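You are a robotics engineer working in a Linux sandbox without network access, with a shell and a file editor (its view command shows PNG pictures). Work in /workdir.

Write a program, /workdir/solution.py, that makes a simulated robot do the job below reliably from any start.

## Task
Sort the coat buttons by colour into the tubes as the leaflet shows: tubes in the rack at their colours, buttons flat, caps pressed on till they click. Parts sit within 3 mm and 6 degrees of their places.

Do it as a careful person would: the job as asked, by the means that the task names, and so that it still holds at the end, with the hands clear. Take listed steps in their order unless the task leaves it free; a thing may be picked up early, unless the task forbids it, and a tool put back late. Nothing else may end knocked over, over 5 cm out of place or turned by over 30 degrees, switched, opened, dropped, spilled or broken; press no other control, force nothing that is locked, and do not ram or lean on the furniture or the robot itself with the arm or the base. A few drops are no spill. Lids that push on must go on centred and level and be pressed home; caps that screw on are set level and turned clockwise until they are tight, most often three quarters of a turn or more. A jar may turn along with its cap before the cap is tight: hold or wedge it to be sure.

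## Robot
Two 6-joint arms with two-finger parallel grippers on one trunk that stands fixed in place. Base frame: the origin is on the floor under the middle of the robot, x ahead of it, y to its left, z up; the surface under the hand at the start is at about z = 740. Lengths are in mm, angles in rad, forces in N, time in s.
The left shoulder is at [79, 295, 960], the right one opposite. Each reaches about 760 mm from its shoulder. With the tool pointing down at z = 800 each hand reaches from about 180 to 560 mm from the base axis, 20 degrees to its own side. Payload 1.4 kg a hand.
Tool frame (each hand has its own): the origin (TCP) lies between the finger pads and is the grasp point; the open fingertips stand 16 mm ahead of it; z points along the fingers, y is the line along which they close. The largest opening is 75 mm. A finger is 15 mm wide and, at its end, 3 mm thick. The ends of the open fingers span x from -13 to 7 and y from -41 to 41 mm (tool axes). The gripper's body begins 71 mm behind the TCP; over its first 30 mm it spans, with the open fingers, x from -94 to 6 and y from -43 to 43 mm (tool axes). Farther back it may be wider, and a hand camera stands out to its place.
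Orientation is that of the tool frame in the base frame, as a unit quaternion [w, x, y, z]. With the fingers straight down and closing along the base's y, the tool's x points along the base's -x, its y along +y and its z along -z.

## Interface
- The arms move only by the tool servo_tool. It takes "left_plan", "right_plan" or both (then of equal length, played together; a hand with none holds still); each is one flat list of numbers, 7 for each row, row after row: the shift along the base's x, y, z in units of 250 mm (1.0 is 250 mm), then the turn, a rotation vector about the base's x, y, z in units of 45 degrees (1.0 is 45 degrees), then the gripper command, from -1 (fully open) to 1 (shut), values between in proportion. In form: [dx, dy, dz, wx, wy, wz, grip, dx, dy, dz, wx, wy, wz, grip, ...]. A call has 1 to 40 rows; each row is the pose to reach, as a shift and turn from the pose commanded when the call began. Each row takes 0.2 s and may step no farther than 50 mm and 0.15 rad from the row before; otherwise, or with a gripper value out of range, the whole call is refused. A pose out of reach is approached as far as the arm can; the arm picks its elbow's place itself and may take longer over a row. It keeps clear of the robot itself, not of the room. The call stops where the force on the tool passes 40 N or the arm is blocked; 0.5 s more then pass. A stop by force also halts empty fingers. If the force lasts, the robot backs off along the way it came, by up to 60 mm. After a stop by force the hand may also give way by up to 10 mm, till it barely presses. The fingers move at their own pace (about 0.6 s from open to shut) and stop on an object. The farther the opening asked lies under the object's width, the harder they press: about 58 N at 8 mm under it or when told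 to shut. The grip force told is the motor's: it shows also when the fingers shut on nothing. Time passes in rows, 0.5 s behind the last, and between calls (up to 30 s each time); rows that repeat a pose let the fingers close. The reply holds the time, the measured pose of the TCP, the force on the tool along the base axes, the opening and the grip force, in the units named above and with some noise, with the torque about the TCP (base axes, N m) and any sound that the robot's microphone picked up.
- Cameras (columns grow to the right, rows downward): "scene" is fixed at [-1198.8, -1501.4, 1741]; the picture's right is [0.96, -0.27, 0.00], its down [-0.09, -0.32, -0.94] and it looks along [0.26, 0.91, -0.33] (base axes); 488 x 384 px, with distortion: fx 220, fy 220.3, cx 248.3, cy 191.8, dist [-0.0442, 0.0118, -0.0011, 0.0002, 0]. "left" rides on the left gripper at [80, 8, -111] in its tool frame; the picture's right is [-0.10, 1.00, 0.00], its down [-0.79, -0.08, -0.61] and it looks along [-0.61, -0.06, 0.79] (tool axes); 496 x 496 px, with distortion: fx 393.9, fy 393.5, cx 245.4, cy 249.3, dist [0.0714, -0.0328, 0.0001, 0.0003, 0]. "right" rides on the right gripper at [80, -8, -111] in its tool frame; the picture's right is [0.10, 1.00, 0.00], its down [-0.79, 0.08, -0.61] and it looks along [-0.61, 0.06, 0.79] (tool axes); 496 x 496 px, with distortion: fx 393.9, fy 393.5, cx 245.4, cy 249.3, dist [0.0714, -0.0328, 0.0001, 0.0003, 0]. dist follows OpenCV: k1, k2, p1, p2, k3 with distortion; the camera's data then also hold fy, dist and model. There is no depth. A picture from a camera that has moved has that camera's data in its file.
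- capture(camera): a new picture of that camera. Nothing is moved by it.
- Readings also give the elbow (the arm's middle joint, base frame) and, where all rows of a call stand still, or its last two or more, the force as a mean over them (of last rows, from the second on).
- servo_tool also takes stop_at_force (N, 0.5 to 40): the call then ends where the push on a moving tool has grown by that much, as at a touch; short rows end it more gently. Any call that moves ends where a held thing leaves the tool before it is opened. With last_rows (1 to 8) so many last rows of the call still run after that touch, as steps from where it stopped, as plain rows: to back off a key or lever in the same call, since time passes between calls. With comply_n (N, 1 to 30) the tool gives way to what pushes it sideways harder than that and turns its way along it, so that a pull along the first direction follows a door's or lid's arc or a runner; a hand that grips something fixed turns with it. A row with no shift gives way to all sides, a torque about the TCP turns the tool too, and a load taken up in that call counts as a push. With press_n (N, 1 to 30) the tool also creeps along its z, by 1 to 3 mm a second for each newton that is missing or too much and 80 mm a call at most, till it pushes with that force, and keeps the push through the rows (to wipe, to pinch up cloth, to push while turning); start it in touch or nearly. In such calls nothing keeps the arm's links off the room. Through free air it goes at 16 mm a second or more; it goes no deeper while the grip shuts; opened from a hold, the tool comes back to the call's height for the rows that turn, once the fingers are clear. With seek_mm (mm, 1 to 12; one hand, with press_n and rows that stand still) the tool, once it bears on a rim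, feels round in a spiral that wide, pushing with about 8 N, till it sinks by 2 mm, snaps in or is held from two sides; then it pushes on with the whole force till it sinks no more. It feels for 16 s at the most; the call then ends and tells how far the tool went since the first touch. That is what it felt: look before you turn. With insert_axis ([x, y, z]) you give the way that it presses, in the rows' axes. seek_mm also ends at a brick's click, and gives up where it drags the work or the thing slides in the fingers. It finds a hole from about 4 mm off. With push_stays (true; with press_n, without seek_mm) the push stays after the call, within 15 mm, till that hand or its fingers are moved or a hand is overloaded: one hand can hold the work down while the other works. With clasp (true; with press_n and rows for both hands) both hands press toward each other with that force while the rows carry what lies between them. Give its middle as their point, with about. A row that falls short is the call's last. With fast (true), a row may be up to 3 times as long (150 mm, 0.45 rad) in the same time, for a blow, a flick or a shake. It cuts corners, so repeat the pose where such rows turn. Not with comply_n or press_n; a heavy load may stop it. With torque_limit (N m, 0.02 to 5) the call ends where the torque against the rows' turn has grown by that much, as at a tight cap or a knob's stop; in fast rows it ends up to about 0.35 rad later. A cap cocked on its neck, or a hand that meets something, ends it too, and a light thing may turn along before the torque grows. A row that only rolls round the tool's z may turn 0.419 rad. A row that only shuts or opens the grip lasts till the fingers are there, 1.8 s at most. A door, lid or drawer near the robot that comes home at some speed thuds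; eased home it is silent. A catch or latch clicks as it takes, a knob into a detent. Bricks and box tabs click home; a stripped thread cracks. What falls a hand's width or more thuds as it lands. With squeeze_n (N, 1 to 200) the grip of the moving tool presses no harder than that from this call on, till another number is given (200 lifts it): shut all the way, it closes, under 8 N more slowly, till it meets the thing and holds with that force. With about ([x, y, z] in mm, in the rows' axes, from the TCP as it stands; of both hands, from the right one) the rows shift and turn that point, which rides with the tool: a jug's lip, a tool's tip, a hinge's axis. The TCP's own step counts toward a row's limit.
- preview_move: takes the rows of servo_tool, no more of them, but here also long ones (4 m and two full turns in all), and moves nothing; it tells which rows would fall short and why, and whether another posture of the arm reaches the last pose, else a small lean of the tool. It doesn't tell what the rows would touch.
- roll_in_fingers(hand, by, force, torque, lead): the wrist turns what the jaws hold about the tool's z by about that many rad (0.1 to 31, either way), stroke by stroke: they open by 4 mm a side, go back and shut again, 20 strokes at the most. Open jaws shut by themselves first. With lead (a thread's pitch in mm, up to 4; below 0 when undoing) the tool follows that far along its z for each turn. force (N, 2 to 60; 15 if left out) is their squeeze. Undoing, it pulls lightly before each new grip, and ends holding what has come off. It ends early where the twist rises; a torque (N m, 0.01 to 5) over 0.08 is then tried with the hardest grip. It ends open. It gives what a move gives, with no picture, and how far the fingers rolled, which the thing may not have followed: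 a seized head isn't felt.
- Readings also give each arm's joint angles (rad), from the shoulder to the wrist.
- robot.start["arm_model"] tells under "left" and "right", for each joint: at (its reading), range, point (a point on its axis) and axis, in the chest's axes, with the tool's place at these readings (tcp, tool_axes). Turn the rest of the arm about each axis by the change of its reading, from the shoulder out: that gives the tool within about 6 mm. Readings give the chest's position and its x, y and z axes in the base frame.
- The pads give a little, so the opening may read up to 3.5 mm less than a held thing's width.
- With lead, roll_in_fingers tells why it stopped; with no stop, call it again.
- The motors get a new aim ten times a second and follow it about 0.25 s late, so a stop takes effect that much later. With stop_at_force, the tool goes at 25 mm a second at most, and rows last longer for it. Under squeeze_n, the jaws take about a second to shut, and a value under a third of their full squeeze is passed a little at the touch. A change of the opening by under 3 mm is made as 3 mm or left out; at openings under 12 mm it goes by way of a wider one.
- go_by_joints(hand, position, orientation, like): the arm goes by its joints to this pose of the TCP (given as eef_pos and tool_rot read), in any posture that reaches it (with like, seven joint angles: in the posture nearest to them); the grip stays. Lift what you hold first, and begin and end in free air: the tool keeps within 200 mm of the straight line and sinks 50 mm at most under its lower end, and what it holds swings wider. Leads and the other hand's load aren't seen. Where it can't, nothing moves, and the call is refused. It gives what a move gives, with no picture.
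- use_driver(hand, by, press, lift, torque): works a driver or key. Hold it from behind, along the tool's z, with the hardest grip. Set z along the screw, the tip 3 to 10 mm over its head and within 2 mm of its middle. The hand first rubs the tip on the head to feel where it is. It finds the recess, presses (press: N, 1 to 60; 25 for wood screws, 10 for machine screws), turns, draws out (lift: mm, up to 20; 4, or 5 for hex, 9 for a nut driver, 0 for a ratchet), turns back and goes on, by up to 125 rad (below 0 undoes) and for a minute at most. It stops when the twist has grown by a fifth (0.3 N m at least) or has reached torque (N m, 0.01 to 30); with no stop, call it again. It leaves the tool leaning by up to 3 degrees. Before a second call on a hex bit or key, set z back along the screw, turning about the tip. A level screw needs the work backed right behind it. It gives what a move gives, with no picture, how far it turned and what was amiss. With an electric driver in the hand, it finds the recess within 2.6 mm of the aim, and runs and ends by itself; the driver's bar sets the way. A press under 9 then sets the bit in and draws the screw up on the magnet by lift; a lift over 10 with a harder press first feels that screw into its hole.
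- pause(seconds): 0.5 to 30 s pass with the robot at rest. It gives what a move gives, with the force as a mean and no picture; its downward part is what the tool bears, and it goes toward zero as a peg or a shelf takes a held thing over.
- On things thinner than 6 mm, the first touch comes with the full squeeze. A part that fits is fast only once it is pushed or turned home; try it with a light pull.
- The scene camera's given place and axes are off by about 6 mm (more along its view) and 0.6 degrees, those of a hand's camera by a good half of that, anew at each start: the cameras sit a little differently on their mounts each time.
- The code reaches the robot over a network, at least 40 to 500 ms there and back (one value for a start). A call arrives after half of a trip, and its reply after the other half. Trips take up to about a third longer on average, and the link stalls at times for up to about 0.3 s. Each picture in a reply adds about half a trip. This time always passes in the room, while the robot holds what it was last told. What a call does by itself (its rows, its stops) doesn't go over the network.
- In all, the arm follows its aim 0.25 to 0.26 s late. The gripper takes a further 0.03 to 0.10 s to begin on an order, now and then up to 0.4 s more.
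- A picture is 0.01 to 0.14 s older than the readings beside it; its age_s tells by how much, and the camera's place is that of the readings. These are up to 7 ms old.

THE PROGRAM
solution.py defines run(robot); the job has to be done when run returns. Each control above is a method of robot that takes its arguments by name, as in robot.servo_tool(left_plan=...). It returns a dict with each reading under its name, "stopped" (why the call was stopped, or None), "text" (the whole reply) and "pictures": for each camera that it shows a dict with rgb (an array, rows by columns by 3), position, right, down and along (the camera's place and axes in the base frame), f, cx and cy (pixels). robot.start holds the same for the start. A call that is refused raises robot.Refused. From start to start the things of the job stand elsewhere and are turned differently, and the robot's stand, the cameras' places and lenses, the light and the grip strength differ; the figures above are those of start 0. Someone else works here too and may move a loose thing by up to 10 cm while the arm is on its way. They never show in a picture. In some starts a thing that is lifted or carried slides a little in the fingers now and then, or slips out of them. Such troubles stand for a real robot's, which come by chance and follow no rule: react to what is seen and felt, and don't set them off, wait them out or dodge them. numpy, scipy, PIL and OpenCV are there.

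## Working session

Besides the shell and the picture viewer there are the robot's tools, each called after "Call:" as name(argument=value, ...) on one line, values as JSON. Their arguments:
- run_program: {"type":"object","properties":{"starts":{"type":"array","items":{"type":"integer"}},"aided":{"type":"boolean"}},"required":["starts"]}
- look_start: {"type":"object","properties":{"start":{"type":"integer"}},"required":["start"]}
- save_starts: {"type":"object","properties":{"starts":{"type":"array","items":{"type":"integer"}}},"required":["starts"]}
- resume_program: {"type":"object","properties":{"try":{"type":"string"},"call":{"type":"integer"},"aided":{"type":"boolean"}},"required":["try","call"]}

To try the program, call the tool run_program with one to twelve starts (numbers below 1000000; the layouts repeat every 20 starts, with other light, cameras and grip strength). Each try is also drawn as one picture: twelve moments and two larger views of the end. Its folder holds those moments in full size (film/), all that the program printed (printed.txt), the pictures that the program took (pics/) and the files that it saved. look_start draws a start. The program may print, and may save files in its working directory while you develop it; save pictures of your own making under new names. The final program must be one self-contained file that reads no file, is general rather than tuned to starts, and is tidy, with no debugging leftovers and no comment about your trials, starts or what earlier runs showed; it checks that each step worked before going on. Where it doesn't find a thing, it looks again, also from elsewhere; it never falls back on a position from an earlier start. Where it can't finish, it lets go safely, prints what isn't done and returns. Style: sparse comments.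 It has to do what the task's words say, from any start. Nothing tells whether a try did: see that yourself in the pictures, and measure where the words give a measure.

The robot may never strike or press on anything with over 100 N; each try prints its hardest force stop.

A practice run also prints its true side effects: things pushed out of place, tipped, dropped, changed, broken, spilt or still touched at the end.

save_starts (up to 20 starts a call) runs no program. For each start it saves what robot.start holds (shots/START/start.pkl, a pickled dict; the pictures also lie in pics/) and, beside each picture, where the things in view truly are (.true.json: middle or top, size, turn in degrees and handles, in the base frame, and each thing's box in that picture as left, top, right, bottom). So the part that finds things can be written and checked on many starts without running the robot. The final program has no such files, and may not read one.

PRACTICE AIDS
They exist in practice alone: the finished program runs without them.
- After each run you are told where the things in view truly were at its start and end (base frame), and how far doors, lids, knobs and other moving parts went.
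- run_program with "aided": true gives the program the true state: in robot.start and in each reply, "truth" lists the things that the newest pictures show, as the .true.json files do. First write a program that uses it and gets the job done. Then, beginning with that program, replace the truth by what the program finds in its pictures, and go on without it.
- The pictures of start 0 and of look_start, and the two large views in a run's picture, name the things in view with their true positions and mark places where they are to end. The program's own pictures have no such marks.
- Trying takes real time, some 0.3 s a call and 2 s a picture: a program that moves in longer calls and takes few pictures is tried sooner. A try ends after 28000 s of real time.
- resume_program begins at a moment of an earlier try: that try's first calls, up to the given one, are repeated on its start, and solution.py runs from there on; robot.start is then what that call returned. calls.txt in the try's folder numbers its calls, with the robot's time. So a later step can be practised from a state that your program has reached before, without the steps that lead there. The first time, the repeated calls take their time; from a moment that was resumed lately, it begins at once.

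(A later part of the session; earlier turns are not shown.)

View /workdir/dev/m0.png

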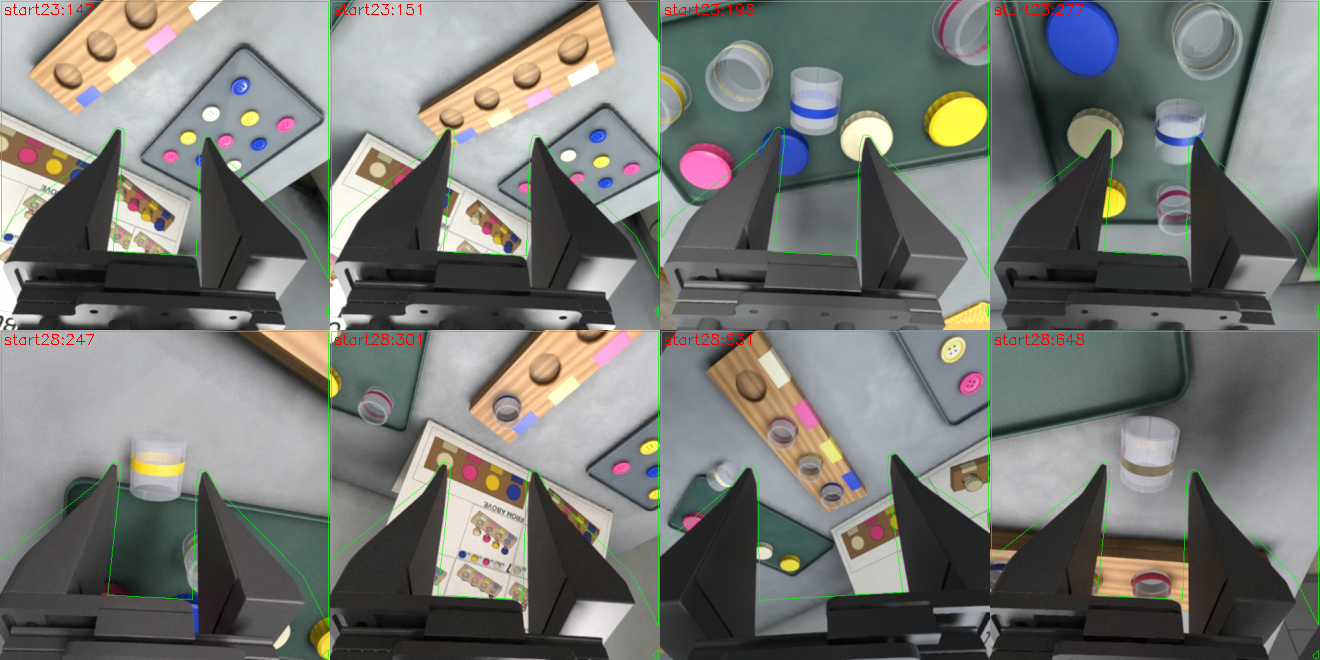

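```bash
cd /workdir && ls && wc -l src/*.py && cat dev/mk.sh && cat src/a_geom.py src/b_view.py
```

```text
__pycache__
dev
pics
runs
shots
solution.py
src
start0
  108 src/a_geom.py
  247 src/b_view.py
  217 src/c_parts.py
  319 src/d_hand.py
  795 src/e_job.py
 1686 total
#!/bin/bash
cd /workdir; cat src/a_geom.py src/b_view.py src/c_*.py src/d_hand.py src/e_job.py "$@" dev/hook.py > solution.py; python3 -m py_compile solution.py; date
"""Sort coat buttons into tubes by colour: tubes into the rack, buttons in, caps pressed on.

The joint readings are some degrees off, so each arm is calibrated against the rack as its camera
sees it, and every grasp and release is aimed from a close picture.
"""
from collections import Counter

import cv2
import numpy as np
from scipy.spatial.transform import Rotation

UP = np.array([0.0, 0.0, 1.0])
COLOURS = ("blue", "yellow", "pink", "cream")  # the leaflet's order, also along the rack
BUTTON_COUNT = dict(blue=3, yellow=3, pink=3, cream=2)

TABLE_Z, TRAY_Z, RACK_Z = 740.0, 744.0, 764.0
HOLE_DEPTH, TUBE_FLOOR, CAP_DEPTH = 12.0, 4.0, 8.7
CARRY_Z = 835.0  # aimed at this height, a load clears capped tubes though the arm sags
STAND_X, STAND_Z = 172.0, 852.0  # front edge of the beam that carries the arms
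RACK_HALF = (140.0, 40.0)
HOLES = {c: np.array([u, 6.0, 0.0]) for c, u in zip(COLOURS, (-99.0, -33.0, 33.0, 99.0))}
LABEL_HALF, LABEL_BACK = 19.0, -22.0

MAX_OPENING = 75.0
TIP = np.array([6.0, 0.0, 16.0])  # the fingertips' corner on the camera's side, tool frame
CORNERS = np.array([TIP, TIP - [9, 0, 0]])
DOWN = np.diag([-1.0, 1.0, -1.0])


class Trouble(Exception):
    """A step that did not work out."""


def rot(v):
    return cv2.Rodrigues(np.asarray(v, float))[0]


def rotvec(R):
    return Rotation.from_matrix(R).as_rotvec()


def norm(v):
    return float(np.linalg.norm(v))


def wrap(a):
    return (a + np.pi) % (2 * np.pi) - np.pi


def attitude(heading, pitch):
    """Tool axes with the jaws level and the fingers pitched from straight down toward the heading."""
    return rot(UP * heading) @ rot([0, -pitch, 0]) @ DOWN


def heading_of(R):
    return np.arctan2(-R[0, 1], R[1, 1])


def yaw_of(R):
    return np.arctan2(R[1, 0], R[0, 0])


def pitch_of(R):
    return np.arctan2(-R[2, 0], -R[2, 2])


class Chain:
    """Nominal kinematics of one arm."""

    JOINTS = [0, 1, 3, 4, 5, 6]

    def __init__(self, model, chest):
        self.rest = np.array(model["at"])[self.JOINTS]
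        self.limits = np.array(model["range"])[self.JOINTS]
        self.points = np.array(model["point"])[self.JOINTS] + chest
        axes = np.array(model["axis"])[self.JOINTS]
        self.axes = axes / np.linalg.norm(axes, axis=1)[:, None]
        self.tcp = np.array(model["tcp"]) + chest
        self.tool = Rotation.from_matrix(np.array(model["tool_axes"]).T).as_matrix()
        self.shoulder = self.points[0]

    def forward(self, q):
        """Tool position and axes, and the Jacobian."""
        R, t = np.eye(3), np.zeros(3)
        points, axes = np.empty((6, 3)), np.empty((6, 3))
        for i in range(6):
            points[i], axes[i] = R @ self.points[i] + t, R @ self.axes[i]
            R = R @ rot(self.axes[i] * (q[i] - self.rest[i]))
            t = points[i] - R @ self.points[i]
        p = R @ self.tcp + t
        return p, R @ self.tool, np.vstack([np.cross(axes, p - points).T, axes.T])

    def inverse(self, p, R, q, forward=None):
        """Joint angles near q that give this pose, or None."""
        weight = np.array([1, 1, 1, 200, 200, 200.0])
        for _ in range(40):
            p1, R1, J = (forward or self.forward)(q)
            error = np.r_[p - p1, rotvec(R @ R1.T)] * weight
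            if norm(error) < 0.02:
                return q
            J = J * weight[:, None]
            step = np.linalg.solve(J.T @ J + 10 * np.eye(6), J.T @ error)
            moved = np.clip(q + step * min(1, 0.5 / np.abs(step).max()), *self.limits.T)
            if norm(moved - q) < 1e-6:
                break
            q = moved
        return None


def finger_hulls(width):
    """Convex pieces of the fingers and the gripper's body, in the tool frame."""
    levels = [[(6, 16, 2.2), (-3, 16, 2.2)], [(6.3, -2, 5.5), (-17, -2, 5.5)],
              [(7, -52, 28), (-62, -52, 28)], [(7, -74, 28), (-94, -74, 28)]]
    hulls = [np.array([(x, side * (width / 2 + k * thick), z) for x, z, thick in a + b for k in (0, 1)])
             for side in (1, -1) for a, b in zip(levels, levels[1:])]
    return hulls + [np.array([(x, y, z) for x in (7, -94) for y in (-46, 46) for z in (-64, -95)])]


def sample(image, uv):
    """The image's values at these pixel positions."""
    flat = np.asarray(uv, np.float32).reshape(-1, 2)
    grid = np.pad(flat, ((0, -len(flat) % 256), (0, 0))).reshape(-1, 256, 2)
    out = cv2.remap(image, grid, None, cv2.INTER_LINEAR, borderValue=0)
    return out.reshape(-1, *image.shape[2:])[:len(flat)].reshape(*uv.shape[:-1], *image.shape[2:])


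class View:
    """A picture with the camera's place and a mask of what the gripper leaves free."""

    def __init__(self, picture, white):
        self.K = np.array([[picture["f"], 0, picture["cx"]],
                           [0, picture.get("fy", picture["f"]), picture["cy"]], [0, 0, 1]])
        self.dist = np.array(picture.get("dist", np.zeros(5)), float)
        self.rgb = np.asarray(picture["rgb"], np.float32)
        self.white = white
        self.image = cv2.GaussianBlur(self.rgb, (0, 0), 0.7) / np.float32(white)
        self.free = np.zeros(self.rgb.shape[:2], np.uint8)
        self.free[2:-2, 2:-2] = 1
        self.p, self.R = np.zeros(3), np.eye(3)

    def depth(self, points):
        return (points - self.p) @ self.R[:, 2]

    def project(self, points):
        local = (np.asarray(points, float) - self.p) @ self.R
        z = np.maximum(local[..., 2], 1)
        x, y = local[..., 0] / z, local[..., 1] / z
        r2 = np.minimum(x * x + y * y, 1.5)
        k1, k2, p1, p2, k3 = self.dist
        gain = 1 + r2 * (k1 + r2 * (k2 + r2 * k3))
        u = x * gain + 2 * p1 * x * y + p2 * (r2 + 2 * x * x)
        v = y * gain + 2 * p2 * x * y + p1 * (r2 + 2 * y * y)
        uv = np.stack([u * self.K[0, 0] + self.K[0, 2], v * self.K[1, 1] + self.K[1, 2]], -1)
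        return np.clip(uv, -5000, 5000)

    def rays(self, uv):
        flat = cv2.undistortPoints(np.asarray(uv, float).reshape(-1, 1, 2), self.K, self.dist).reshape(-1, 2)
        return np.c_[flat, np.ones(len(flat))] @ self.R.T

    def without(self, hulls, margin):
        """The free mask less the outlines of these convex point sets."""
        covered = np.zeros_like(self.free)
        for hull in hulls:
            hull = hull[self.depth(hull) > 10]
            if len(hull) > 2:
                cv2.fillConvexPoly(covered, cv2.convexHull(np.round(self.project(hull)).astype(np.int32)), 1)
        disc = cv2.getStructuringElement(cv2.MORPH_ELLIPSE, (2 * margin + 1,) * 2)
        return self.free * (cv2.dilate(covered, disc) == 0)

    def top_down(self, origin, size, pitch, z):
        """The picture as laid on the level plane at z, and where it is valid."""
        x, y = np.meshgrid(*[origin[i] + np.arange(size[i]) * pitch for i in (0, 1)])
        points = np.stack([x, y, np.full_like(x, z)], -1)
        uv = self.project(points)
        return sample(self.image, uv), (sample(self.free, uv) > 0) & (self.depth(points) > 20)


class Fit:
    """Pose of an edge model in a picture, refined from a guess with the covariance `prior`.

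    `model(eye)` gives edge points and tangents in the thing's frame, as seen from `eye` in that frame.
    """

    def __init__(self, view, model, t0, R0, prior, start=3.0, free=None, faint=0.8):
        free = view.free if free is None else free
        stiffness = np.linalg.inv(prior)
        x = np.zeros(6)
        scales = [s for s in (14, 10, 7, 5, 3.5, 2.5, 1.7, 1.2) if s <= start] + [1.0, 0.8, 0.8]
        for scale in scales:
            t, R = t0 + x[:3], rot(x[3:]) @ R0
            points, tangents = model((view.p - t) @ R)
            arms = points @ R.T
            uv = view.project(arms + t)
            along = view.project(arms + t + 0.2 * tangents @ R.T) - uv
            normal = np.c_[along[:, 1], -along[:, 0]] / (np.linalg.norm(along, axis=1)[:, None] + 1e-9)
            shift = np.stack([((view.project(arms + t + 0.1 * e) - uv) * normal).sum(1) * 10 for e in np.eye(3)], 1)
            J = np.c_[shift, np.cross(arms, shift)]
            offset, strength, seen = self.find_edges(view, free, uv, normal, scale)
            seen &= view.depth(arms + t) > 30
            trust = np.clip(strength / faint, 0, 1) ** 2 * seen
            step = np.zeros(6)
            for _ in range(5):
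                w = trust / (1 + ((offset - J @ step) / (0.6 * scale)) ** 2) ** 2 / (1.5 * scale) ** 2
                info = J.T @ (J * w[:, None])
                step = np.linalg.solve(info + stiffness, J.T @ (w * offset) - stiffness @ x)
            x = x + step
        self.t, self.R, self.x = t0 + x[:3], rot(x[3:]) @ R0, x
        self.info, self.cov = info, np.linalg.inv(info + stiffness)
        self.uv, self.residual, self.visible = uv + normal * offset[:, None], offset - J @ step, seen
        self.on_edge = seen & (trust > 0.2) & (np.abs(self.residual) < 1.0)
        self.count = int(self.on_edge.sum())
        self.share = self.count / max(1, seen.sum())
        self.seen = seen.mean()

    @staticmethod
    def find_edges(view, free, uv, normal, scale):
        step = 0.5 if scale < 3 else 1.0
        k = int(np.ceil((2.5 * scale + 2) / step))
        s = np.arange(-k, k + 1) * step
        line = uv[:, None] + normal[:, None] * s[None, :, None]
        ok = sample(free, line) > 0
        values = sample(view.image, line)
        level = cv2.blur(values, (int(8 / step) + 1, 1))
        slope = np.linalg.norm(np.gradient(values, step, axis=1) / np.sqrt(4 * level + 20), axis=2)
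        rows = np.arange(len(uv))
        i = np.clip((slope * ok * np.exp(-0.5 * (s / (1.5 * scale + 0.5)) ** 2)).argmax(1), 1, len(s) - 2)
        for _ in range(3):
            here = slope[rows, i]
            i = np.clip(i + (slope[rows, i + 1] > here) - (slope[rows, i - 1] > here), 1, len(s) - 2)
        a, b, c = slope[rows, i - 1], slope[rows, i], slope[rows, i + 1]
        offset = s[i] + step * np.clip(0.5 * (a - c) / np.minimum(a - 2 * b + c, -1e-6), -1, 1)
        near = int(2 / step)
        return offset, b * ok[rows, i], ok[:, k - near:k + near + 1].all(1)


def spread(*sigmas):
    return np.diag(np.array(sigmas, float) ** 2)


def segment(a, b, step):
    a, b = np.array(a, float), np.array(b, float)
    n = max(2, int(norm(b - a) / step))
    return a + (np.arange(n)[:, None] + 0.5) / n * (b - a), np.tile((b - a) / norm(b - a), (n, 1))


def circle(radius, z, angles):
    c, s = np.cos(angles), np.sin(angles)
    return np.c_[radius * c, radius * s, z + 0 * c], np.c_[-s, c, 0 * c]


def joined(pieces):
    return np.vstack([p[0] for p in pieces]), np.vstack([p[1] for p in pieces])


def rack_edges():
    a, b = RACK_HALF
    corners = [(-a, b, 0), (a, b, 0), (a, -b, 0), (-a, -b, 0), (-a, b, 0)]
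    pieces = [segment(p, q, 3) for p, q in zip(corners, corners[1:])]
    for u, _, _ in HOLES.values():
        left, right = u - LABEL_HALF, u + LABEL_HALF
        corners = [(left, -b, 0), (left, LABEL_BACK, 0), (right, LABEL_BACK, 0), (right, -b, 0)]
        pieces += [segment(p, q, 2) for p, q in zip(corners, corners[1:])]
    return joined(pieces)


RACK_EDGES = rack_edges()


def rack_model(eye):
    pieces = [RACK_EDGES]
    for hole in HOLES.values():
        away = np.arctan2(*(hole - eye)[1::-1])
        for radius, z, half in ((20, 0, 180), (18.4, -1.6, 80)):
            points, tangents = circle(radius, z, away + np.radians(np.arange(-half, half, 8.0)))
            pieces.append((points + hole, tangents))
    return joined(pieces)


def search_rack(view):
    """Rough place and turn of the rack: its wood and labels matched in a top-down map."""
    pitch, reach = 3.0, 168.0
    origin = np.array([130.0, -380.0]) - reach
    image, valid = view.top_down(origin, (295, 366), pitch, RACK_Z)
    r, g, b = np.moveaxis(image, -1, 0)
    total = r + g + b + 30
    rg, gb = (r - g) / total, (g - b) / total
    wood = (rg > 0.035) & (gb > 0.03) & (r > 60)
    blue, yellow, pink = rg + gb < -0.12, (gb > 0.08) & (rg <= 0.035), (rg > 0.06) & (gb < 0)
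    maps = [np.float32(m & valid) for m in (wood, blue, yellow, pink, ~(wood | blue | yellow | pink))]
    x, y = np.meshgrid(*[np.arange(-reach, reach + 1, pitch)] * 2)
    best = (-np.inf, None, None)
    for yaw in np.radians(np.arange(0, 360, 5)):
        u, v = x * np.cos(yaw) + y * np.sin(yaw), y * np.cos(yaw) - x * np.sin(yaw)
        inside = 1.0 * ((abs(u) < RACK_HALF[0]) & (abs(v) < RACK_HALF[1]))
        around = ((abs(u) < RACK_HALF[0] + 15) & (abs(v) < RACK_HALF[1] + 15)) - inside
        labels = [inside * (abs(u - h[0]) < LABEL_HALF) * (v < LABEL_BACK) for h in HOLES.values()]
        kernels = [inside - around - 1.5 * sum(labels), 3 * labels[0], 3 * labels[1], 3 * labels[2],
                   2 * labels[3] - inside]
        score = sum(cv2.matchTemplate(m, np.float32(k), cv2.TM_CCORR) for m, k in zip(maps, kernels))
        _, top, _, at = cv2.minMaxLoc(score)
        if top > best[0]:
            best = (top, np.r_[origin + reach + np.array(at) * pitch, RACK_Z], yaw)
    return best[0] * pitch ** 2 / (4 * RACK_HALF[0] * RACK_HALF[1]), best[1], best[2]


def fit_rack_widely(view, t, yaw, free=None):
    """The best rack fit from several guesses of the camera's tilt and distance."""
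    guesses = [(np.zeros(3), 1.0)] + [(0.07 * np.array([np.cos(a), np.sin(a), 0]), k)
                                      for a in np.arange(4) * np.pi / 2 for k in (0.95, 1.05)]
    best = None
    for tilt, k in guesses:
        fit = Fit(view, rack_model, view.p + (t - view.p) * k, rot(tilt) @ rot(UP * yaw),
                  spread(25, 25, 25, 0.08, 0.08, 0.08), start=10, free=free)
        if best is None or fit.count > best.count:
            best = fit
        if best.share > 0.93:
            break
    return best


def table_white(view):
    """The camera's colour cast, from the grey that fills most of the picture."""
    pixels = view.rgb[view.free > 0]
    pixels = pixels[(pixels.min(1) > 70) & (pixels.max(1) < 245)]
    tint = pixels / pixels.mean(1, keepdims=True)
    tint = tint[np.abs(tint - 1).max(1) < 0.2]
    if len(tint) < 2000:
        return np.ones(3)
    white = np.median(tint, 0)
    for _ in range(5):
        white = np.median(tint[np.argsort(np.abs(tint - white).sum(1))[:len(tint) // 3]], 0)
    return white


def fingertip_pixel(view, guess, outward):
    """Where a fingertip's dark outline ends against the table, to a part of a pixel; or None."""
    grey = view.rgb.mean(2)
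    across = np.array([-outward[1], outward[0]])
    a, b = np.meshgrid(np.arange(-32, 32, 0.25), np.arange(-32, 40, 0.25))
    patch = sample(grey, guess + a[..., None] * across - b[..., None] * outward)
    dark, bright = np.percentile(patch, 4), np.median(patch[:40])
    if bright < dark + 35:
        return None
    _, labels = cv2.connectedComponents(np.uint8(patch < (dark + bright) / 2))
    base = labels[-1][labels[-1] > 0]
    if not len(base):
        return None
    finger = labels == np.bincount(base).argmax()
    widths = finger.sum(1) / 4
    top = int(np.argmax(widths >= 3.5))
    if top < 8 or top + 24 >= len(widths) or not 5 < widths[top + 16] < 16:
        return None
    middle = a[top + 6:top + 12][finger[top + 6:top + 12]].mean()
    return guess + middle * across - b[top, 0] * outward
```

```bash
cd /workdir && cat src/c_parts.py
```

```text
class Kind:
    """A round part. Arcs are (radius, height, from, to), in degrees from the side that faces the eye."""

    def __init__(self, name, profile, least, arcs, paint, grip_height, squeeze, tilt, solid=True):
        self.name, self.profile, self.solid = name, np.array(profile, float), solid
        self.radius, self.height = self.profile.max(0)
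        self.least, self.arcs, self.paint = least, arcs, paint
        self.grip_height, self.squeeze = grip_height, squeeze
        self.tilt = tilt  # how far off level it may be put in its place

    @staticmethod
    def sweep(arcs, eye):
        facing = np.arctan2(eye[1], eye[0])
        return [circle(r, z, facing + np.radians(np.arange(a, b, 5.0) + 2.5)) for r, z, a, b in arcs]

    def edges(self, eye):
        pieces = self.sweep(self.arcs, eye)
        if self.solid:
            angles = np.radians(np.arange(0, 360, 4.0))
            r, z = self.profile.T
            toward = eye[0] * np.cos(angles) + eye[1] * np.sin(angles)
            k = ((r - toward[:, None]) / np.maximum(eye[2] - z, 1)).argmax(1)
            pieces.append(circle(r[k], z[k], angles))
        return joined(pieces)

    def hull(self, t, R):
        return joined([circle(r, z, np.arange(24) * np.pi / 12) for r, z in self.profile])[0] @ R.T + t


BUTTON = Kind("button", [(12.3, 0.2), (13.62, 1.52), (14, 3.2), (13.13, 5.28), (11.5, 6)], least=0.75,
              arcs=[], paint=[(8, 5, 0, 360), (12, 5.5, 0, 360), (14, 3.5, -60, 60)],
              grip_height=1.9, squeeze=30, tilt=0.17)
TUBE = Kind("tube", [(18, 0), (18, 38)], least=0.6,
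            arcs=[(18, 37.6, 70, 290), (15.05, 37.5, 0, 360), (18.05, 13.55, -80, 80), (18.15, 20.4, -80, 80),
                  (18, 20.4, 100, 260), (18, 0.65, -80, 80)],
            paint=[(18.1, 17, -50, 50)], grip_height=24, squeeze=15, tilt=0.07, solid=False)
CAP = Kind("cap", [(21.2, 0.4), (21.4, 12.8), (19.3, 15)], least=0.72,
           arcs=[(21.4, 12.9, -70, 70), (19.4, 15, -80, 80)],
           paint=[(10, 15, 0, 360), (20.4, 14, -90, 90), (21.5, 9, -60, 60)],
           grip_height=4.6, squeeze=20, tilt=0.07)


FALLEN = Kind("fallen tube", [(18, 0), (18, 36)], least=None, arcs=[], paint=[], grip_height=15, squeeze=20, tilt=None)


def fallen_tube_edges(eye):
    """A tube on its side, with the foot under its middle and the mouth along x."""
    axes, bottom = rot([0, np.pi / 2, 0]), np.array([-TUBE.height / 2, 0, TUBE.radius])
    eye = (eye - bottom) @ axes
    pieces = Kind.sweep([(18, z, -80, 80) for z in (0.65, 13.55, 20.4, 37.6)] + [(15.05, 37.5, -60, 60)], eye)
    flanks = circle(18, 0, np.arctan2(eye[1], eye[0]) + np.array([-1.5, 1.5]))[0]
    points, tangents = joined(pieces + [segment(foot, foot + UP * TUBE.height, 1.5) for foot in flanks])
    return points @ axes.T + bottom, tangents @ axes.T


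def seated_tube_edges(eye):
    return joined(Kind.sweep(TUBE.arcs[:-1], eye))


def outline_scores(view, kind, places):
    """How well the picture's edges run along those of such a part, stood at each of these places: 0 to 1."""
    blur = max(0.6, 0.5 * view.K[0, 0] / norm(view.p - places.mean(0)))
    image = cv2.GaussianBlur(np.sqrt(view.image + 5), (0, 0), blur)
    gx, gy = (cv2.Sobel(image, cv2.CV_32F, *d, scale=blur / 8) for d in ((1, 0), (0, 1)))
    c, s = (gx * gx - gy * gy).sum(2), 2 * (gx * gy).sum(2)
    free = np.float32(view.free)
    field = np.dstack([c * free / (np.hypot(c, s) + 0.01), s * free / (np.hypot(c, s) + 0.01), free])
    facing = (view.p - places) @ [1, 1j, 0]
    eye = np.array([np.median(np.abs(facing)), 0, view.p[2] - places[0, 2]])
    facing /= np.abs(facing) + 1e-9
    points, tangents = (a[::3] for a in kind.edges(eye))
    total = seen = 0
    for point, tangent in zip(points, tangents):
        spot, along = facing * complex(*point[:2]), facing * complex(*tangent[:2])
        spot = places + np.c_[spot.real, spot.imag, np.full(len(places), point[2])]
        uv = view.project(spot)
        along = (view.project(spot + 0.3 * np.c_[along.real, along.imag, 0 * along.real]) - uv) @ [1, 1j]
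        wave = -(along / (np.abs(along) + 1e-9)) ** 2
        found = sample(field, uv)
        total, seen = total + found[:, 0] * wave.real + found[:, 1] * wave.imag, seen + found[:, 2]
    return total / np.maximum(seen, 0.8 * len(points))


class Part:
    """A part with the middle of its foot at t and its axes R."""

    def __init__(self, kind, colour, t, R=np.eye(3)):
        self.kind, self.colour, self.t, self.R = kind, colour, t, R
        self.base = t[2]  # the height of what it is taken to stand on
        self.sure = False  # from afar, yellow and cream look alike
        self.sightings = 1
        self.blocked = []  # headings in which the fingers did not get down to it

    def may_be(self, colour):
        return colour == self.colour or (not self.sure and {colour, self.colour} == {"yellow", "cream"})

    def __str__(self):
        return f"{self.colour} {self.kind.name}"


def colour_masks(image):
    hue, saturation, _ = np.moveaxis(cv2.cvtColor(np.float32(image), cv2.COLOR_RGB2HSV), -1, 0)
    warm = (15 < hue) & (hue < 85) & (saturation > 0.07)
    return dict(blue=(205 < hue) & (hue < 260) & (saturation > 0.3), pink=(hue > 305) & (saturation > 0.25),
                yellow=warm & (saturation > 0.39), cream=warm & (saturation <= 0.39))


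def colour_at(view, points):
    """The colour that shows best at these points, where gloss has not whitened it; or None."""
    uv = view.project(points)
    paint = sample(view.image, uv)[sample(view.free, uv) > 0] + 3
    if len(paint) < 8:
        return None
    saturation = 1 - paint.min(1) / paint.max(1)
    best = np.median(paint[saturation >= np.percentile(saturation, 70)], 0)
    return next((colour for colour, mask in colour_masks([[best]]).items() if mask.any()), None)


def colour_of(view, kind, t, R=np.eye(3)):
    return colour_at(view, joined(kind.sweep(kind.paint, (view.p - t) @ R))[0] @ R.T + t)


def labels_agree(view, t, R):
    """Whether the labels in view have their colours, as they would not on a rack taken one hole off."""
    patch = np.array([(u, v, 0) for u in range(-12, 13, 4) for v in (-35, -31, -27)])
    found = [(colour_at(view, (patch + [hole[0], 0, 0]) @ R.T + t), colour) for colour, hole in HOLES.items()]
    return sum(2 * (seen == colour) - 1 for seen, colour in found if seen in ("blue", "pink")) >= 0


def find_parts(view, kind, middle, reach, bases, play=2.0):
    """Parts of one kind that stand upright about this place at about one of these heights, the clearest first."""
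    close = reach < 60
    pitch, least = (1.0, kind.least - 0.12) if close else (1.5, kind.least)
    x, y = np.meshgrid(*[middle[i] + np.arange(-reach, reach, pitch) for i in (0, 1)])
    fits = []
    for base in bases:
        places, scores = np.stack([x, y, np.full_like(x, base)], -1), np.zeros(x.shape, np.float32)
        shown = (sample(view.free, view.project(places)) > 0) | close
        if shown.any():
            scores[shown] = outline_scores(view, kind, places[shown])
        peaks = (scores == cv2.dilate(scores, np.ones((int(24 / pitch) + 1,) * 2))) & (scores > least)
        fits += [Fit(view, kind.edges, guess, np.eye(3), spread(3, 3, play, 0.005, 0.005, 0.001), start=2.5)
                 for guess in places[peaks]]
    parts = []
    for fit in sorted(fits, key=lambda fit: -fit.share):
        colour = colour_of(view, kind, fit.t)
        dbg('cand', kind=kind.name, share=fit.share, seen=fit.seen, t=fit.t, colour=colour, dist=norm(view.p - fit.t))  #dbg
        if (colour and fit.seen > 0.6 and fit.share > (0.33 if kind.solid else 0.58)
                and all(norm((fit.t - part.t)[:2]) > kind.radius for part in parts)):
            parts.append(Part(kind, colour, fit.t))
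    return parts


def fit_fallen_tube(view, t, headings):
    """The best fit of a tube that lies about t with its mouth about one of these ways."""
    def fit(t, R, play, start):
        return Fit(view, fallen_tube_edges, t, R, spread(play, play, 3, 0.005, 0.005, 0.25), start)

    rough = max((fit(t, rot(UP * heading), 6, 10) for heading in headings), key=lambda fit: fit.count)
    return max((fit(rough.t + shift * rough.R[:, 0], rot(UP * turn) @ rough.R, 2, 2.5)
                for turn, shift in ((0, 0), (np.pi, 0), (np.pi, -4), (0, -4))), key=lambda fit: fit.count)


def find_fallen_tubes(view, colour, middle, reach):
    """Tubes on their sides about this place, looked for where a patch as small as a band has the colour."""
    origin = middle[:2] - reach
    image, valid = view.top_down(origin, (2 * reach,) * 2, 1.0, TRAY_Z + 32)
    masks = colour_masks(image + 3)
    mask = masks[colour] | masks["cream"] & (colour == "yellow")
    _, _, stats, centres = cv2.connectedComponentsWithStats(np.uint8(mask & valid))
    parts = []
    for stat, centre in zip(stats, centres):
        if 70 < stat[cv2.CC_STAT_AREA] < 700:
            fit = fit_fallen_tube(view, np.r_[origin + centre, TRAY_Z], np.arange(12) * np.pi / 6)
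            dbg('print', text=f'  fallen? {fit.t} share {fit.share:.2f} seen {fit.seen:.2f}')  #dbg
            if fit.share > 0.7 and fit.seen > 0.8:
                parts.append(Part(FALLEN, colour, fit.t, fit.R))
    return parts


def find_holes(view, t, R=np.eye(3), reach=(1.25, 1.25)):
    """How clearly three of the four holes show of a button that lies about t, and where it lies by them."""
    pitch, ring = 0.25, 3.9
    steps = np.round(np.array(reach) / pitch).astype(int)
    x, y = np.meshgrid(*[np.arange(-n - 28, n + 29) * pitch for n in steps])
    patch = np.log(sample(view.image.max(2), view.project(t + np.stack([x, y, 0 * x + 4.3], -1) @ R.T)) + 20)
    around = np.round(8 * circle(1, 0, np.arange(8) * np.pi / 4)[0][:, :2]).astype(int)
    dark = np.sort([np.roll(patch, shift, (0, 1)) for shift in around], 0)[1] - patch
    shifts = np.stack(np.meshgrid(*[np.arange(-n, n + 1) for n in steps]), -1).reshape(-1, 1, 1, 2)
    angles = np.radians(np.arange(0, 90, 5))[:, None] + np.arange(4) * np.pi / 2
    holes = steps + 28 + shifts + ring / pitch * np.stack([np.cos(angles), np.sin(angles)], -1)
    depths = np.sort(sample(dark, holes), -1)
    best = depths[..., :3].mean(-1).max(1).argmax()
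    return depths[..., 1].max(), t + R @ np.r_[shifts[best, 0, 0] * pitch, 0]


def locate_button(view, t, R, reach):
    """The middle of the foot of a button that lies near t, in the plane of t; or None."""
    score, t = find_holes(view, t, R, reach)
    dbg('print', text=f'  holes {score:.2f}') if score < 0.2 else None  #dbg
    if score < 0.1:
        return None
    axes = np.kron(np.eye(2), R)
    return Fit(view, BUTTON.edges, t, R, axes @ spread(0.3, 0.3, 0.05, 0.01, 0.01, 0.01) @ axes.T, 1.7, faint=0.55).t


def plain_table(view, middle):
    """Points of the table about this place, with how far around each it is bare."""
    origin, pitch = middle[:2] - 200, 2.0
    image, valid = view.top_down(origin, (200, 200), pitch, TABLE_Z)
    grey = valid & (image.min(2) > 0.78 * image.max(2)) & (image.max(2) > 50)
    shade = cv2.GaussianBlur(np.log(image.mean(2) + 20), (0, 0), 1)
    smooth = np.hypot(*np.gradient(shade)) < 0.025
    room = cv2.distanceTransform(np.pad(np.uint8(grey & smooth), 1), cv2.DIST_L2, 5)[1:-1, 1:-1] * pitch
    return [(np.r_[origin + pitch * np.array([i, j]), TABLE_Z], room[j, i])
            for j in range(0, 200, 5) for i in range(0, 200, 5)]
```

```bash
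cd /workdir && cat src/d_hand.py
```

```text
class Calibration:
    """Kalman filter over both arms' errors and the rack's place."""

    # joint zeros, joint gains, sag, base play, tool shift, camera turn, stand tilt and height
    SIGMA = np.array([0.04] * 6 + [0.006] * 6 + [0.002, 0.002, 0.01, 0.015] + [0.0008]
                     + [1.5] * 3 + [0.006] * 3 + [0.002, 0.002, 2.0])
    N = len(SIGMA)

    def __init__(self):
        self.x = np.zeros(2 * self.N + 3)
        self.x[[16, 16 + self.N]] = 0.0026
        self.P = spread(*self.SIGMA, *self.SIGMA, 1, 1, 1)

    def errors(self, hand, x=None):
        return (self.x if x is None else x)[hand.index * self.N:(hand.index + 1) * self.N]

    def rack(self, x=None):
        x = self.x if x is None else x
        return np.array([x[-3], x[-2], RACK_Z]), rot(UP * x[-1])

    def forget_rack(self, t, yaw):
        self.x[-3:] = t[0], t[1], yaw
        self.P[-3:], self.P[:, -3:] = 0, 0
        self.P[-3:, -3:] = spread(40, 40, 0.15)

    def loosen_rack(self):
        self.P[-3:, -3:] += spread(10, 10, 0.1)

    def predict(self, hand, view):
        """Where the rack should appear in this view's frame, and how that depends on the state."""
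        def apparent(x):
            p, R = hand.camera(view.q, view.play, self.errors(hand, x))
            t, Q = self.rack(x)
            back = view.R @ R.T
            return view.p + back @ (t - p), back @ Q

        t, R = apparent(self.x)
        H = np.zeros((6, len(self.x)))
        for i in [*range(hand.index * self.N, (hand.index + 1) * self.N), -3, -2, -1]:
            x = self.x.copy()
            x[i] += 1e-4
            t1, R1 = apparent(x)
            H[:, i] = np.r_[t1 - t, rotvec(R1 @ R.T)] / 1e-4
        return t, R, H

    def update(self, hand, view, fit):
        self.P[-3:, -3:] += spread(0.1, 0.1, 0.0005)
        noise = np.linalg.inv(fit.info + np.linalg.inv(spread(50, 50, 50, 0.3, 0.3, 0.3)))
        noise += spread(0.5, 0.5, 0.4, 0.004, 0.004, 0.003)
        before = self.x.copy()
        for _ in range(2):
            t, R, H = self.predict(hand, view)
            surprise = np.r_[fit.t - t, rotvec(fit.R @ R.T)] + H @ (self.x - before)
            gain = self.P @ H.T @ np.linalg.inv(H @ self.P @ H.T + noise)
            self.x = before + gain @ surprise
        self.P = self.P - gain @ H @ self.P
        self.P = (self.P + self.P.T) / 2


class Hand:
    """One arm. Poses given to it and told by it are the true ones, as far as the calibration knows."""

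    MIDDLE = np.array([0, 0.6, 1.2, 1.1, 1.57, 0])
    PLAY = 0.0026
    SLACK = np.array([1.6, 6, 5, 4, 2.4, 2.8]) / 1000  # a joint moves only once its aim leads by more
    STIFFNESS = np.array([80, 80, 80, 10, 10, 10]) * 1000.0  # N mm / rad
    WEIGHT = np.array([1, 1, 0.6, 30, 30, 30])
    DAMPING = spread(40, 40, 40, 20, 20, 10)

    def __init__(self, robot, name, calibration):
        start = robot.start
        self.robot, self.name, self.calibration = robot, name, calibration
        self.index, self.side = (0, 1) if name == "left" else (1, -1)
        self.chain = Chain(start["arm_model"][name], np.array(start["chest position"], float))
        self.q = self.q_aim = self.q_goal = self.chain.rest
        self.play = 0.0  # where the base joint stands in its play, -1 to 1
        self.grip = -1.0
        self.strain = 0.0  # the way asked of it since it last moved
        self.drags = [2.2] * 6  # pushes at which the hand still sank through free air
        self.white = np.ones(3)
        p, R = self.chain.tcp, self.chain.tool
        self.aim, self.aim_age = (p, R), 0
        self.heard = ""
        eye, axes = self.told_camera(start["pictures"][name])
        self.told_mount = (eye - p) @ R, R.T @ axes
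        self.mount_shift, self.tip_pixels = np.zeros(3), ([], [])
        self.calibrated = self.parked = False
        self.held = None  # a part, placed in the tool frame
        self.gripped = None  # where in the tool frame that part is expected
        self.source = None  # where it was taken
        self.read(start)

    @staticmethod
    def told_camera(picture):
        axes = np.array([picture["right"], picture["down"], picture["along"]], float).T
        return np.array(picture["position"], float), Rotation.from_matrix(axes).as_matrix()

    def forward(self, q, play=0.0, e=None):
        e = self.calibration.errors(self) if e is None else e
        levers = self.chain.forward(q)[2][2, 1:5] / np.array([60, 100, 200, 200])
        dq = e[:6] + e[6:12] * (q - self.MIDDLE) - np.r_[-e[16] * play, e[12:16] * levers, 0]
        p, R, J = self.chain.forward(q + dq)
        tilt = rot([e[23], e[24], 0])
        return self.chain.shoulder + tilt @ (p + R @ e[17:20] - self.chain.shoulder) + UP * e[25], tilt @ R, J

    def camera(self, q, play, e=None):
        e = self.calibration.errors(self) if e is None else e
        p, R, _ = self.forward(q, play, e)
        eye, axes = self.told_mount
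        turn = rot(e[20:23])
        return p + R @ (TIP + turn @ (eye + self.mount_shift - TIP)), R @ turn @ axes

    def pose(self):
        return self.forward(self.q, self.play)[:2]

    def solve(self, p, R, q=None):
        return self.chain.inverse(p, R, self.q if q is None else q, self.forward)

    def bearing(self, p):
        return np.arctan2(*(p - self.chain.shoulder)[1::-1])

    def guess(self, p):
        return self.MIDDLE + np.r_[-self.side * self.bearing(p), np.zeros(5)]

    def posture(self, p, R, elbow=0.5):
        """Joint angles for this pose with room to spare, or None."""
        q = self.solve(p, R, self.guess(p))
        low, high = self.chain.limits.T
        if q is None or q[2] < elbow or (q < low + 0.08).any() or (q > high - 0.08).any():
            return None
        p, R, _ = self.chain.forward(q)
        eye, body = p + R @ self.told_mount[0], finger_hulls(0)[-1] @ R.T + p
        body_clear = ((body[:, 0] > STAND_X + 14) | (body[:, 2] > STAND_Z + 10)).all()
        return q if body_clear and (eye[0] > STAND_X + 31 or eye[2] > STAND_Z + 24) else None

    def rows(self, aims):
        p0, R0 = self.aim
        plan = [float(v) for p, R in aims for v in (*(p - p0) / 250, *rotvec(R @ R0.T) / (np.pi / 4), self.grip)]
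        return {self.name + "_plan": plan}

    def can_follow(self, postures):
        """Whether the robot would let the arm through these postures."""
        try:
            reply = self.robot.preview_move(**self.rows([self.chain.forward(q)[:2] for q in postures]))
        except self.robot.Refused:
            return False
        dbg('print', text='    preview ' + reply['text'][:150]) if 'fall short' in reply['text'] else None  #dbg
        return not any("fall short" in key for key in reply)

    def note(self, p, R):
        q = self.chain.inverse(p, R, self.q)
        q = self.joints if q is None else q
        self.play = float(np.clip(self.play - (q[0] - self.q[0]) / self.PLAY, -1, 1))
        self.q = q

    def read(self, reply):
        self.reply = reply
        self.joints = np.array(reply[self.name + "_joint angles"])[Chain.JOINTS]
        w, x, y, z = reply[self.name + "_tool_rot"]
        self.note(np.array(reply[self.name + "_eef_pos"], float), Rotation.from_quat([x, y, z, w]).as_matrix())
        self.width = reply[self.name + "_width"]
        self.heard += str(reply.get("heard", ""))
        self.force = np.array(reply[self.name + "_contact_force"], float)

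    def send(self, aims, **options):
        """Play aims, given as readings, one a row; tells why the call was stopped, or None."""
        for first in range(0, len(aims), 40):
            self.read(self.robot.servo_tool(**self.rows(aims[first:first + 40]), **options))
            self.aim = aims[first:first + 40][-1]
            self.aim_age += len(aims[first:first + 40])
            stopped = self.reply["stopped"]
            if stopped or any("out of reach" in key for key in self.reply):
                dbg('print', text='OUT ' + str([v for k, v in self.reply.items() if 'out of reach' in k]))  #dbg
                self.q_aim = self.q_goal = self.q
                self.aim, self.aim_age = self.chain.forward(self.q)[:2], np.inf
                return stopped or "out of reach"
        return None

    def renew_aim(self):
        """Rows count from the robot's aim, which drifts and is only roughly known after a stop: set it outright."""
        p, R = self.aim
        x, y, z, w = Rotation.from_matrix(R).as_quat()
        try:
            self.read(self.robot.go_by_joints(hand=self.name, position=list(p), orientation=[w, x, y, z],
                                              like=list(self.reply[self.name + "_joint angles"])))
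            self.aim_age = np.inf if self.reply["stopped"] else 0
        except self.robot.Refused:
            pass

    def drive(self, targets, stride=40.0, rest=0, **options):
        """Lead the joints' aims through these angles."""
        aims = []
        for q in targets:
            (p0, R0, _), (p1, R1, _) = self.chain.forward(self.q_aim), self.chain.forward(q)
            n = int(np.ceil(max(norm(p1 - p0) / stride, norm(rotvec(R1 @ R0.T)) * 360 / stride,
                                np.abs(q - self.q_aim).max() * 200 / stride, 0.1)))
            aims += [self.chain.forward(self.q_aim + k / n * (q - self.q_aim))[:2] for k in range(1, n + 1)]
            self.q_aim = q
        return self.send(aims + aims[-1:] * rest, **options)

    def move(self, *waypoints, **options):
        """Go through free air by way of these poses, to within some millimetres."""
        targets = []
        for p1, R1 in waypoints:
            p0, R0, _ = self.forward(self.q_goal)
            turn = rotvec(R1 @ R0.T)
            n = int(norm(p1 - p0) / 75) + 1
            for k in np.arange(1, n + 1) / n:
                q = self.solve(p0 + k * (p1 - p0), rot(k * turn) @ R0, self.q_goal)
                if q is not None:
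                    self.q_goal = q
                    targets.append(q)
            if q is None:
                self.q_goal = self.q_aim
                raise Trouble("a pose is out of reach")
        return self.drive(targets, **options)

    def focus(self):
        """The point that is steered: the load's foot, or the fingers' ends."""
        return self.held.t if self.held else TIP * [0.5, 0, 1]

    def miss(self, p, R):
        """How far that point is from where this pose would have it."""
        p1, R1 = self.pose()
        return p1 - p + (R1 - R) @ self.focus()

    def step(self, p, R, stride=8.0):
        """A short move that also takes up what the joints' friction has left of the last one."""
        q = self.solve(p, R, self.q_goal)
        if q is None:
            raise Trouble("a pose is out of reach")
        p0, R0, _ = self.forward(self.q_goal)
        _, R1, J = self.forward(self.q, self.play)
        J[:3] += np.cross(J[3:].T, R1 @ self.focus()).T
        J, miss = J * self.WEIGHT[:, None], np.r_[-self.miss(p0, R0), rotvec(R0 @ R1.T)] * self.WEIGHT
        change = q - self.q_goal + np.linalg.solve(J.T @ J + self.DAMPING, J.T @ miss)
        way = np.sign(change)
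        slack = np.maximum(0, self.SLACK - way * (self.q_aim - self.joints))
        change += way * slack * np.minimum(1, np.linalg.norm(J, axis=0) * np.abs(change) / 1.5)
        self.q_goal, before = q, self.miss(p, R)
        stopped = self.drive([self.q_aim + change], stride)
        self.strain = 0.0 if norm(self.miss(p, R) - before) > 0.25 * norm(before) else self.strain + norm(before)
        if self.strain > 32 and not stopped:
            return self.relax() or "it is caught"
        return stopped

    def yielding(self, q, force):
        """How far the joints' aims must lead for the fingertips to push with this force."""
        _, R, J = self.chain.forward(q)
        return force @ (J[:3] + np.cross(J[3:].T, R @ TIP).T) / self.STIFFNESS

    def bearing_down(self):
        """The downward push, friction included, that the aim's lead stands for."""
        give = self.chain.forward(self.q)[2][2] @ self.yielding(self.q, UP)
        return (self.chain.forward(self.q)[0] - self.aim[0])[2] / give

    def touch(self):
        """The downward push beyond what friction takes."""
        return self.bearing_down() - np.median(self.drags[-25:])

    def relax(self):
        """Take the aim back to the tool, so that it presses no more."""
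        self.q_goal, self.strain = self.q, 0.0
        return self.drive([self.q], stride=12.0)

    def set_jaws(self, width):
        self.grip = float(np.clip(1 - 2 * width / MAX_OPENING, -1, 1))

    def jaws(self, width, rows=3, **options):
        self.set_jaws(width)
        return self.send([self.aim] * rows, **options)

    def look(self):
        picture = self.robot.capture(camera=self.name)["pictures"][self.name]
        eye, axes = self.told_camera(picture)
        R = axes @ self.told_mount[1].T
        self.note(eye - R @ self.told_mount[0], R)
        view = View(picture, self.white)
        view.q, view.play = self.q, self.play
        self.place_view(view)
        p, R = view.tool
        margin = 3 if self.mount_shift.any() else 16
        view.free = view.without([hull @ R.T + p for hull in finger_hulls(self.width)], margin)
        dbg('view', hand=self, view=view)  #dbg
        return view

    def place_view(self, view):
        view.p, view.R = self.camera(view.q, view.play)
        view.tool = self.forward(view.q, view.play)[:2]

    def find_fingertips(self, view):
        """Correct the camera's place on the gripper, once each open fingertip has shown thrice at the same pixel."""
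        p, R = view.tool
        rows, targets = [], []
        for side, pixels in zip((1, -1), self.tip_pixels):
            tip = p + R @ (TIP + [0, side * (self.width / 2 + 1.1), 0])
            guess = view.project(tip)
            outward = guess - view.project(tip - 10 * R[:, 2] + side * R[:, 1])
            pixel = fingertip_pixel(view, guess, outward / norm(outward))
            pixels += [] if pixel is None else [pixel]
            agreeing = max(([a for a in pixels if norm(a - b) < 0.8] for b in pixels), key=len, default=[])
            if len(agreeing) >= 3:
                ray = view.rays(np.median(agreeing, 0))[0]
                rows.append(np.eye(3) - np.outer(ray, ray) / (ray @ ray))
                targets.append(rows[-1] @ (tip - view.p))
        if len(rows) == 2:
            shift, miss = np.linalg.lstsq(np.vstack(rows), np.concatenate(targets), rcond=None)[:2]
            dbg('print', text=f'mount {shift @ R} miss {miss[0]:.2f} n {[len(a) for a in self.tip_pixels]}')  #dbg
            if norm(shift) < 14 and miss[0] < 1.5:
                self.mount_shift = shift @ R

    def viewpoint(self, target, distance, pitch, swing=0.0, above=0.36):
        """The pose whose camera has the target at this distance, `above` rad over the picture's middle."""
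        eye, axes = self.told_mount
        R = attitude(self.bearing(target) + swing, pitch)
        ray = R @ axes @ np.array([0, -np.sin(above), np.cos(above)])
        return target - distance * ray - R @ eye, R
```

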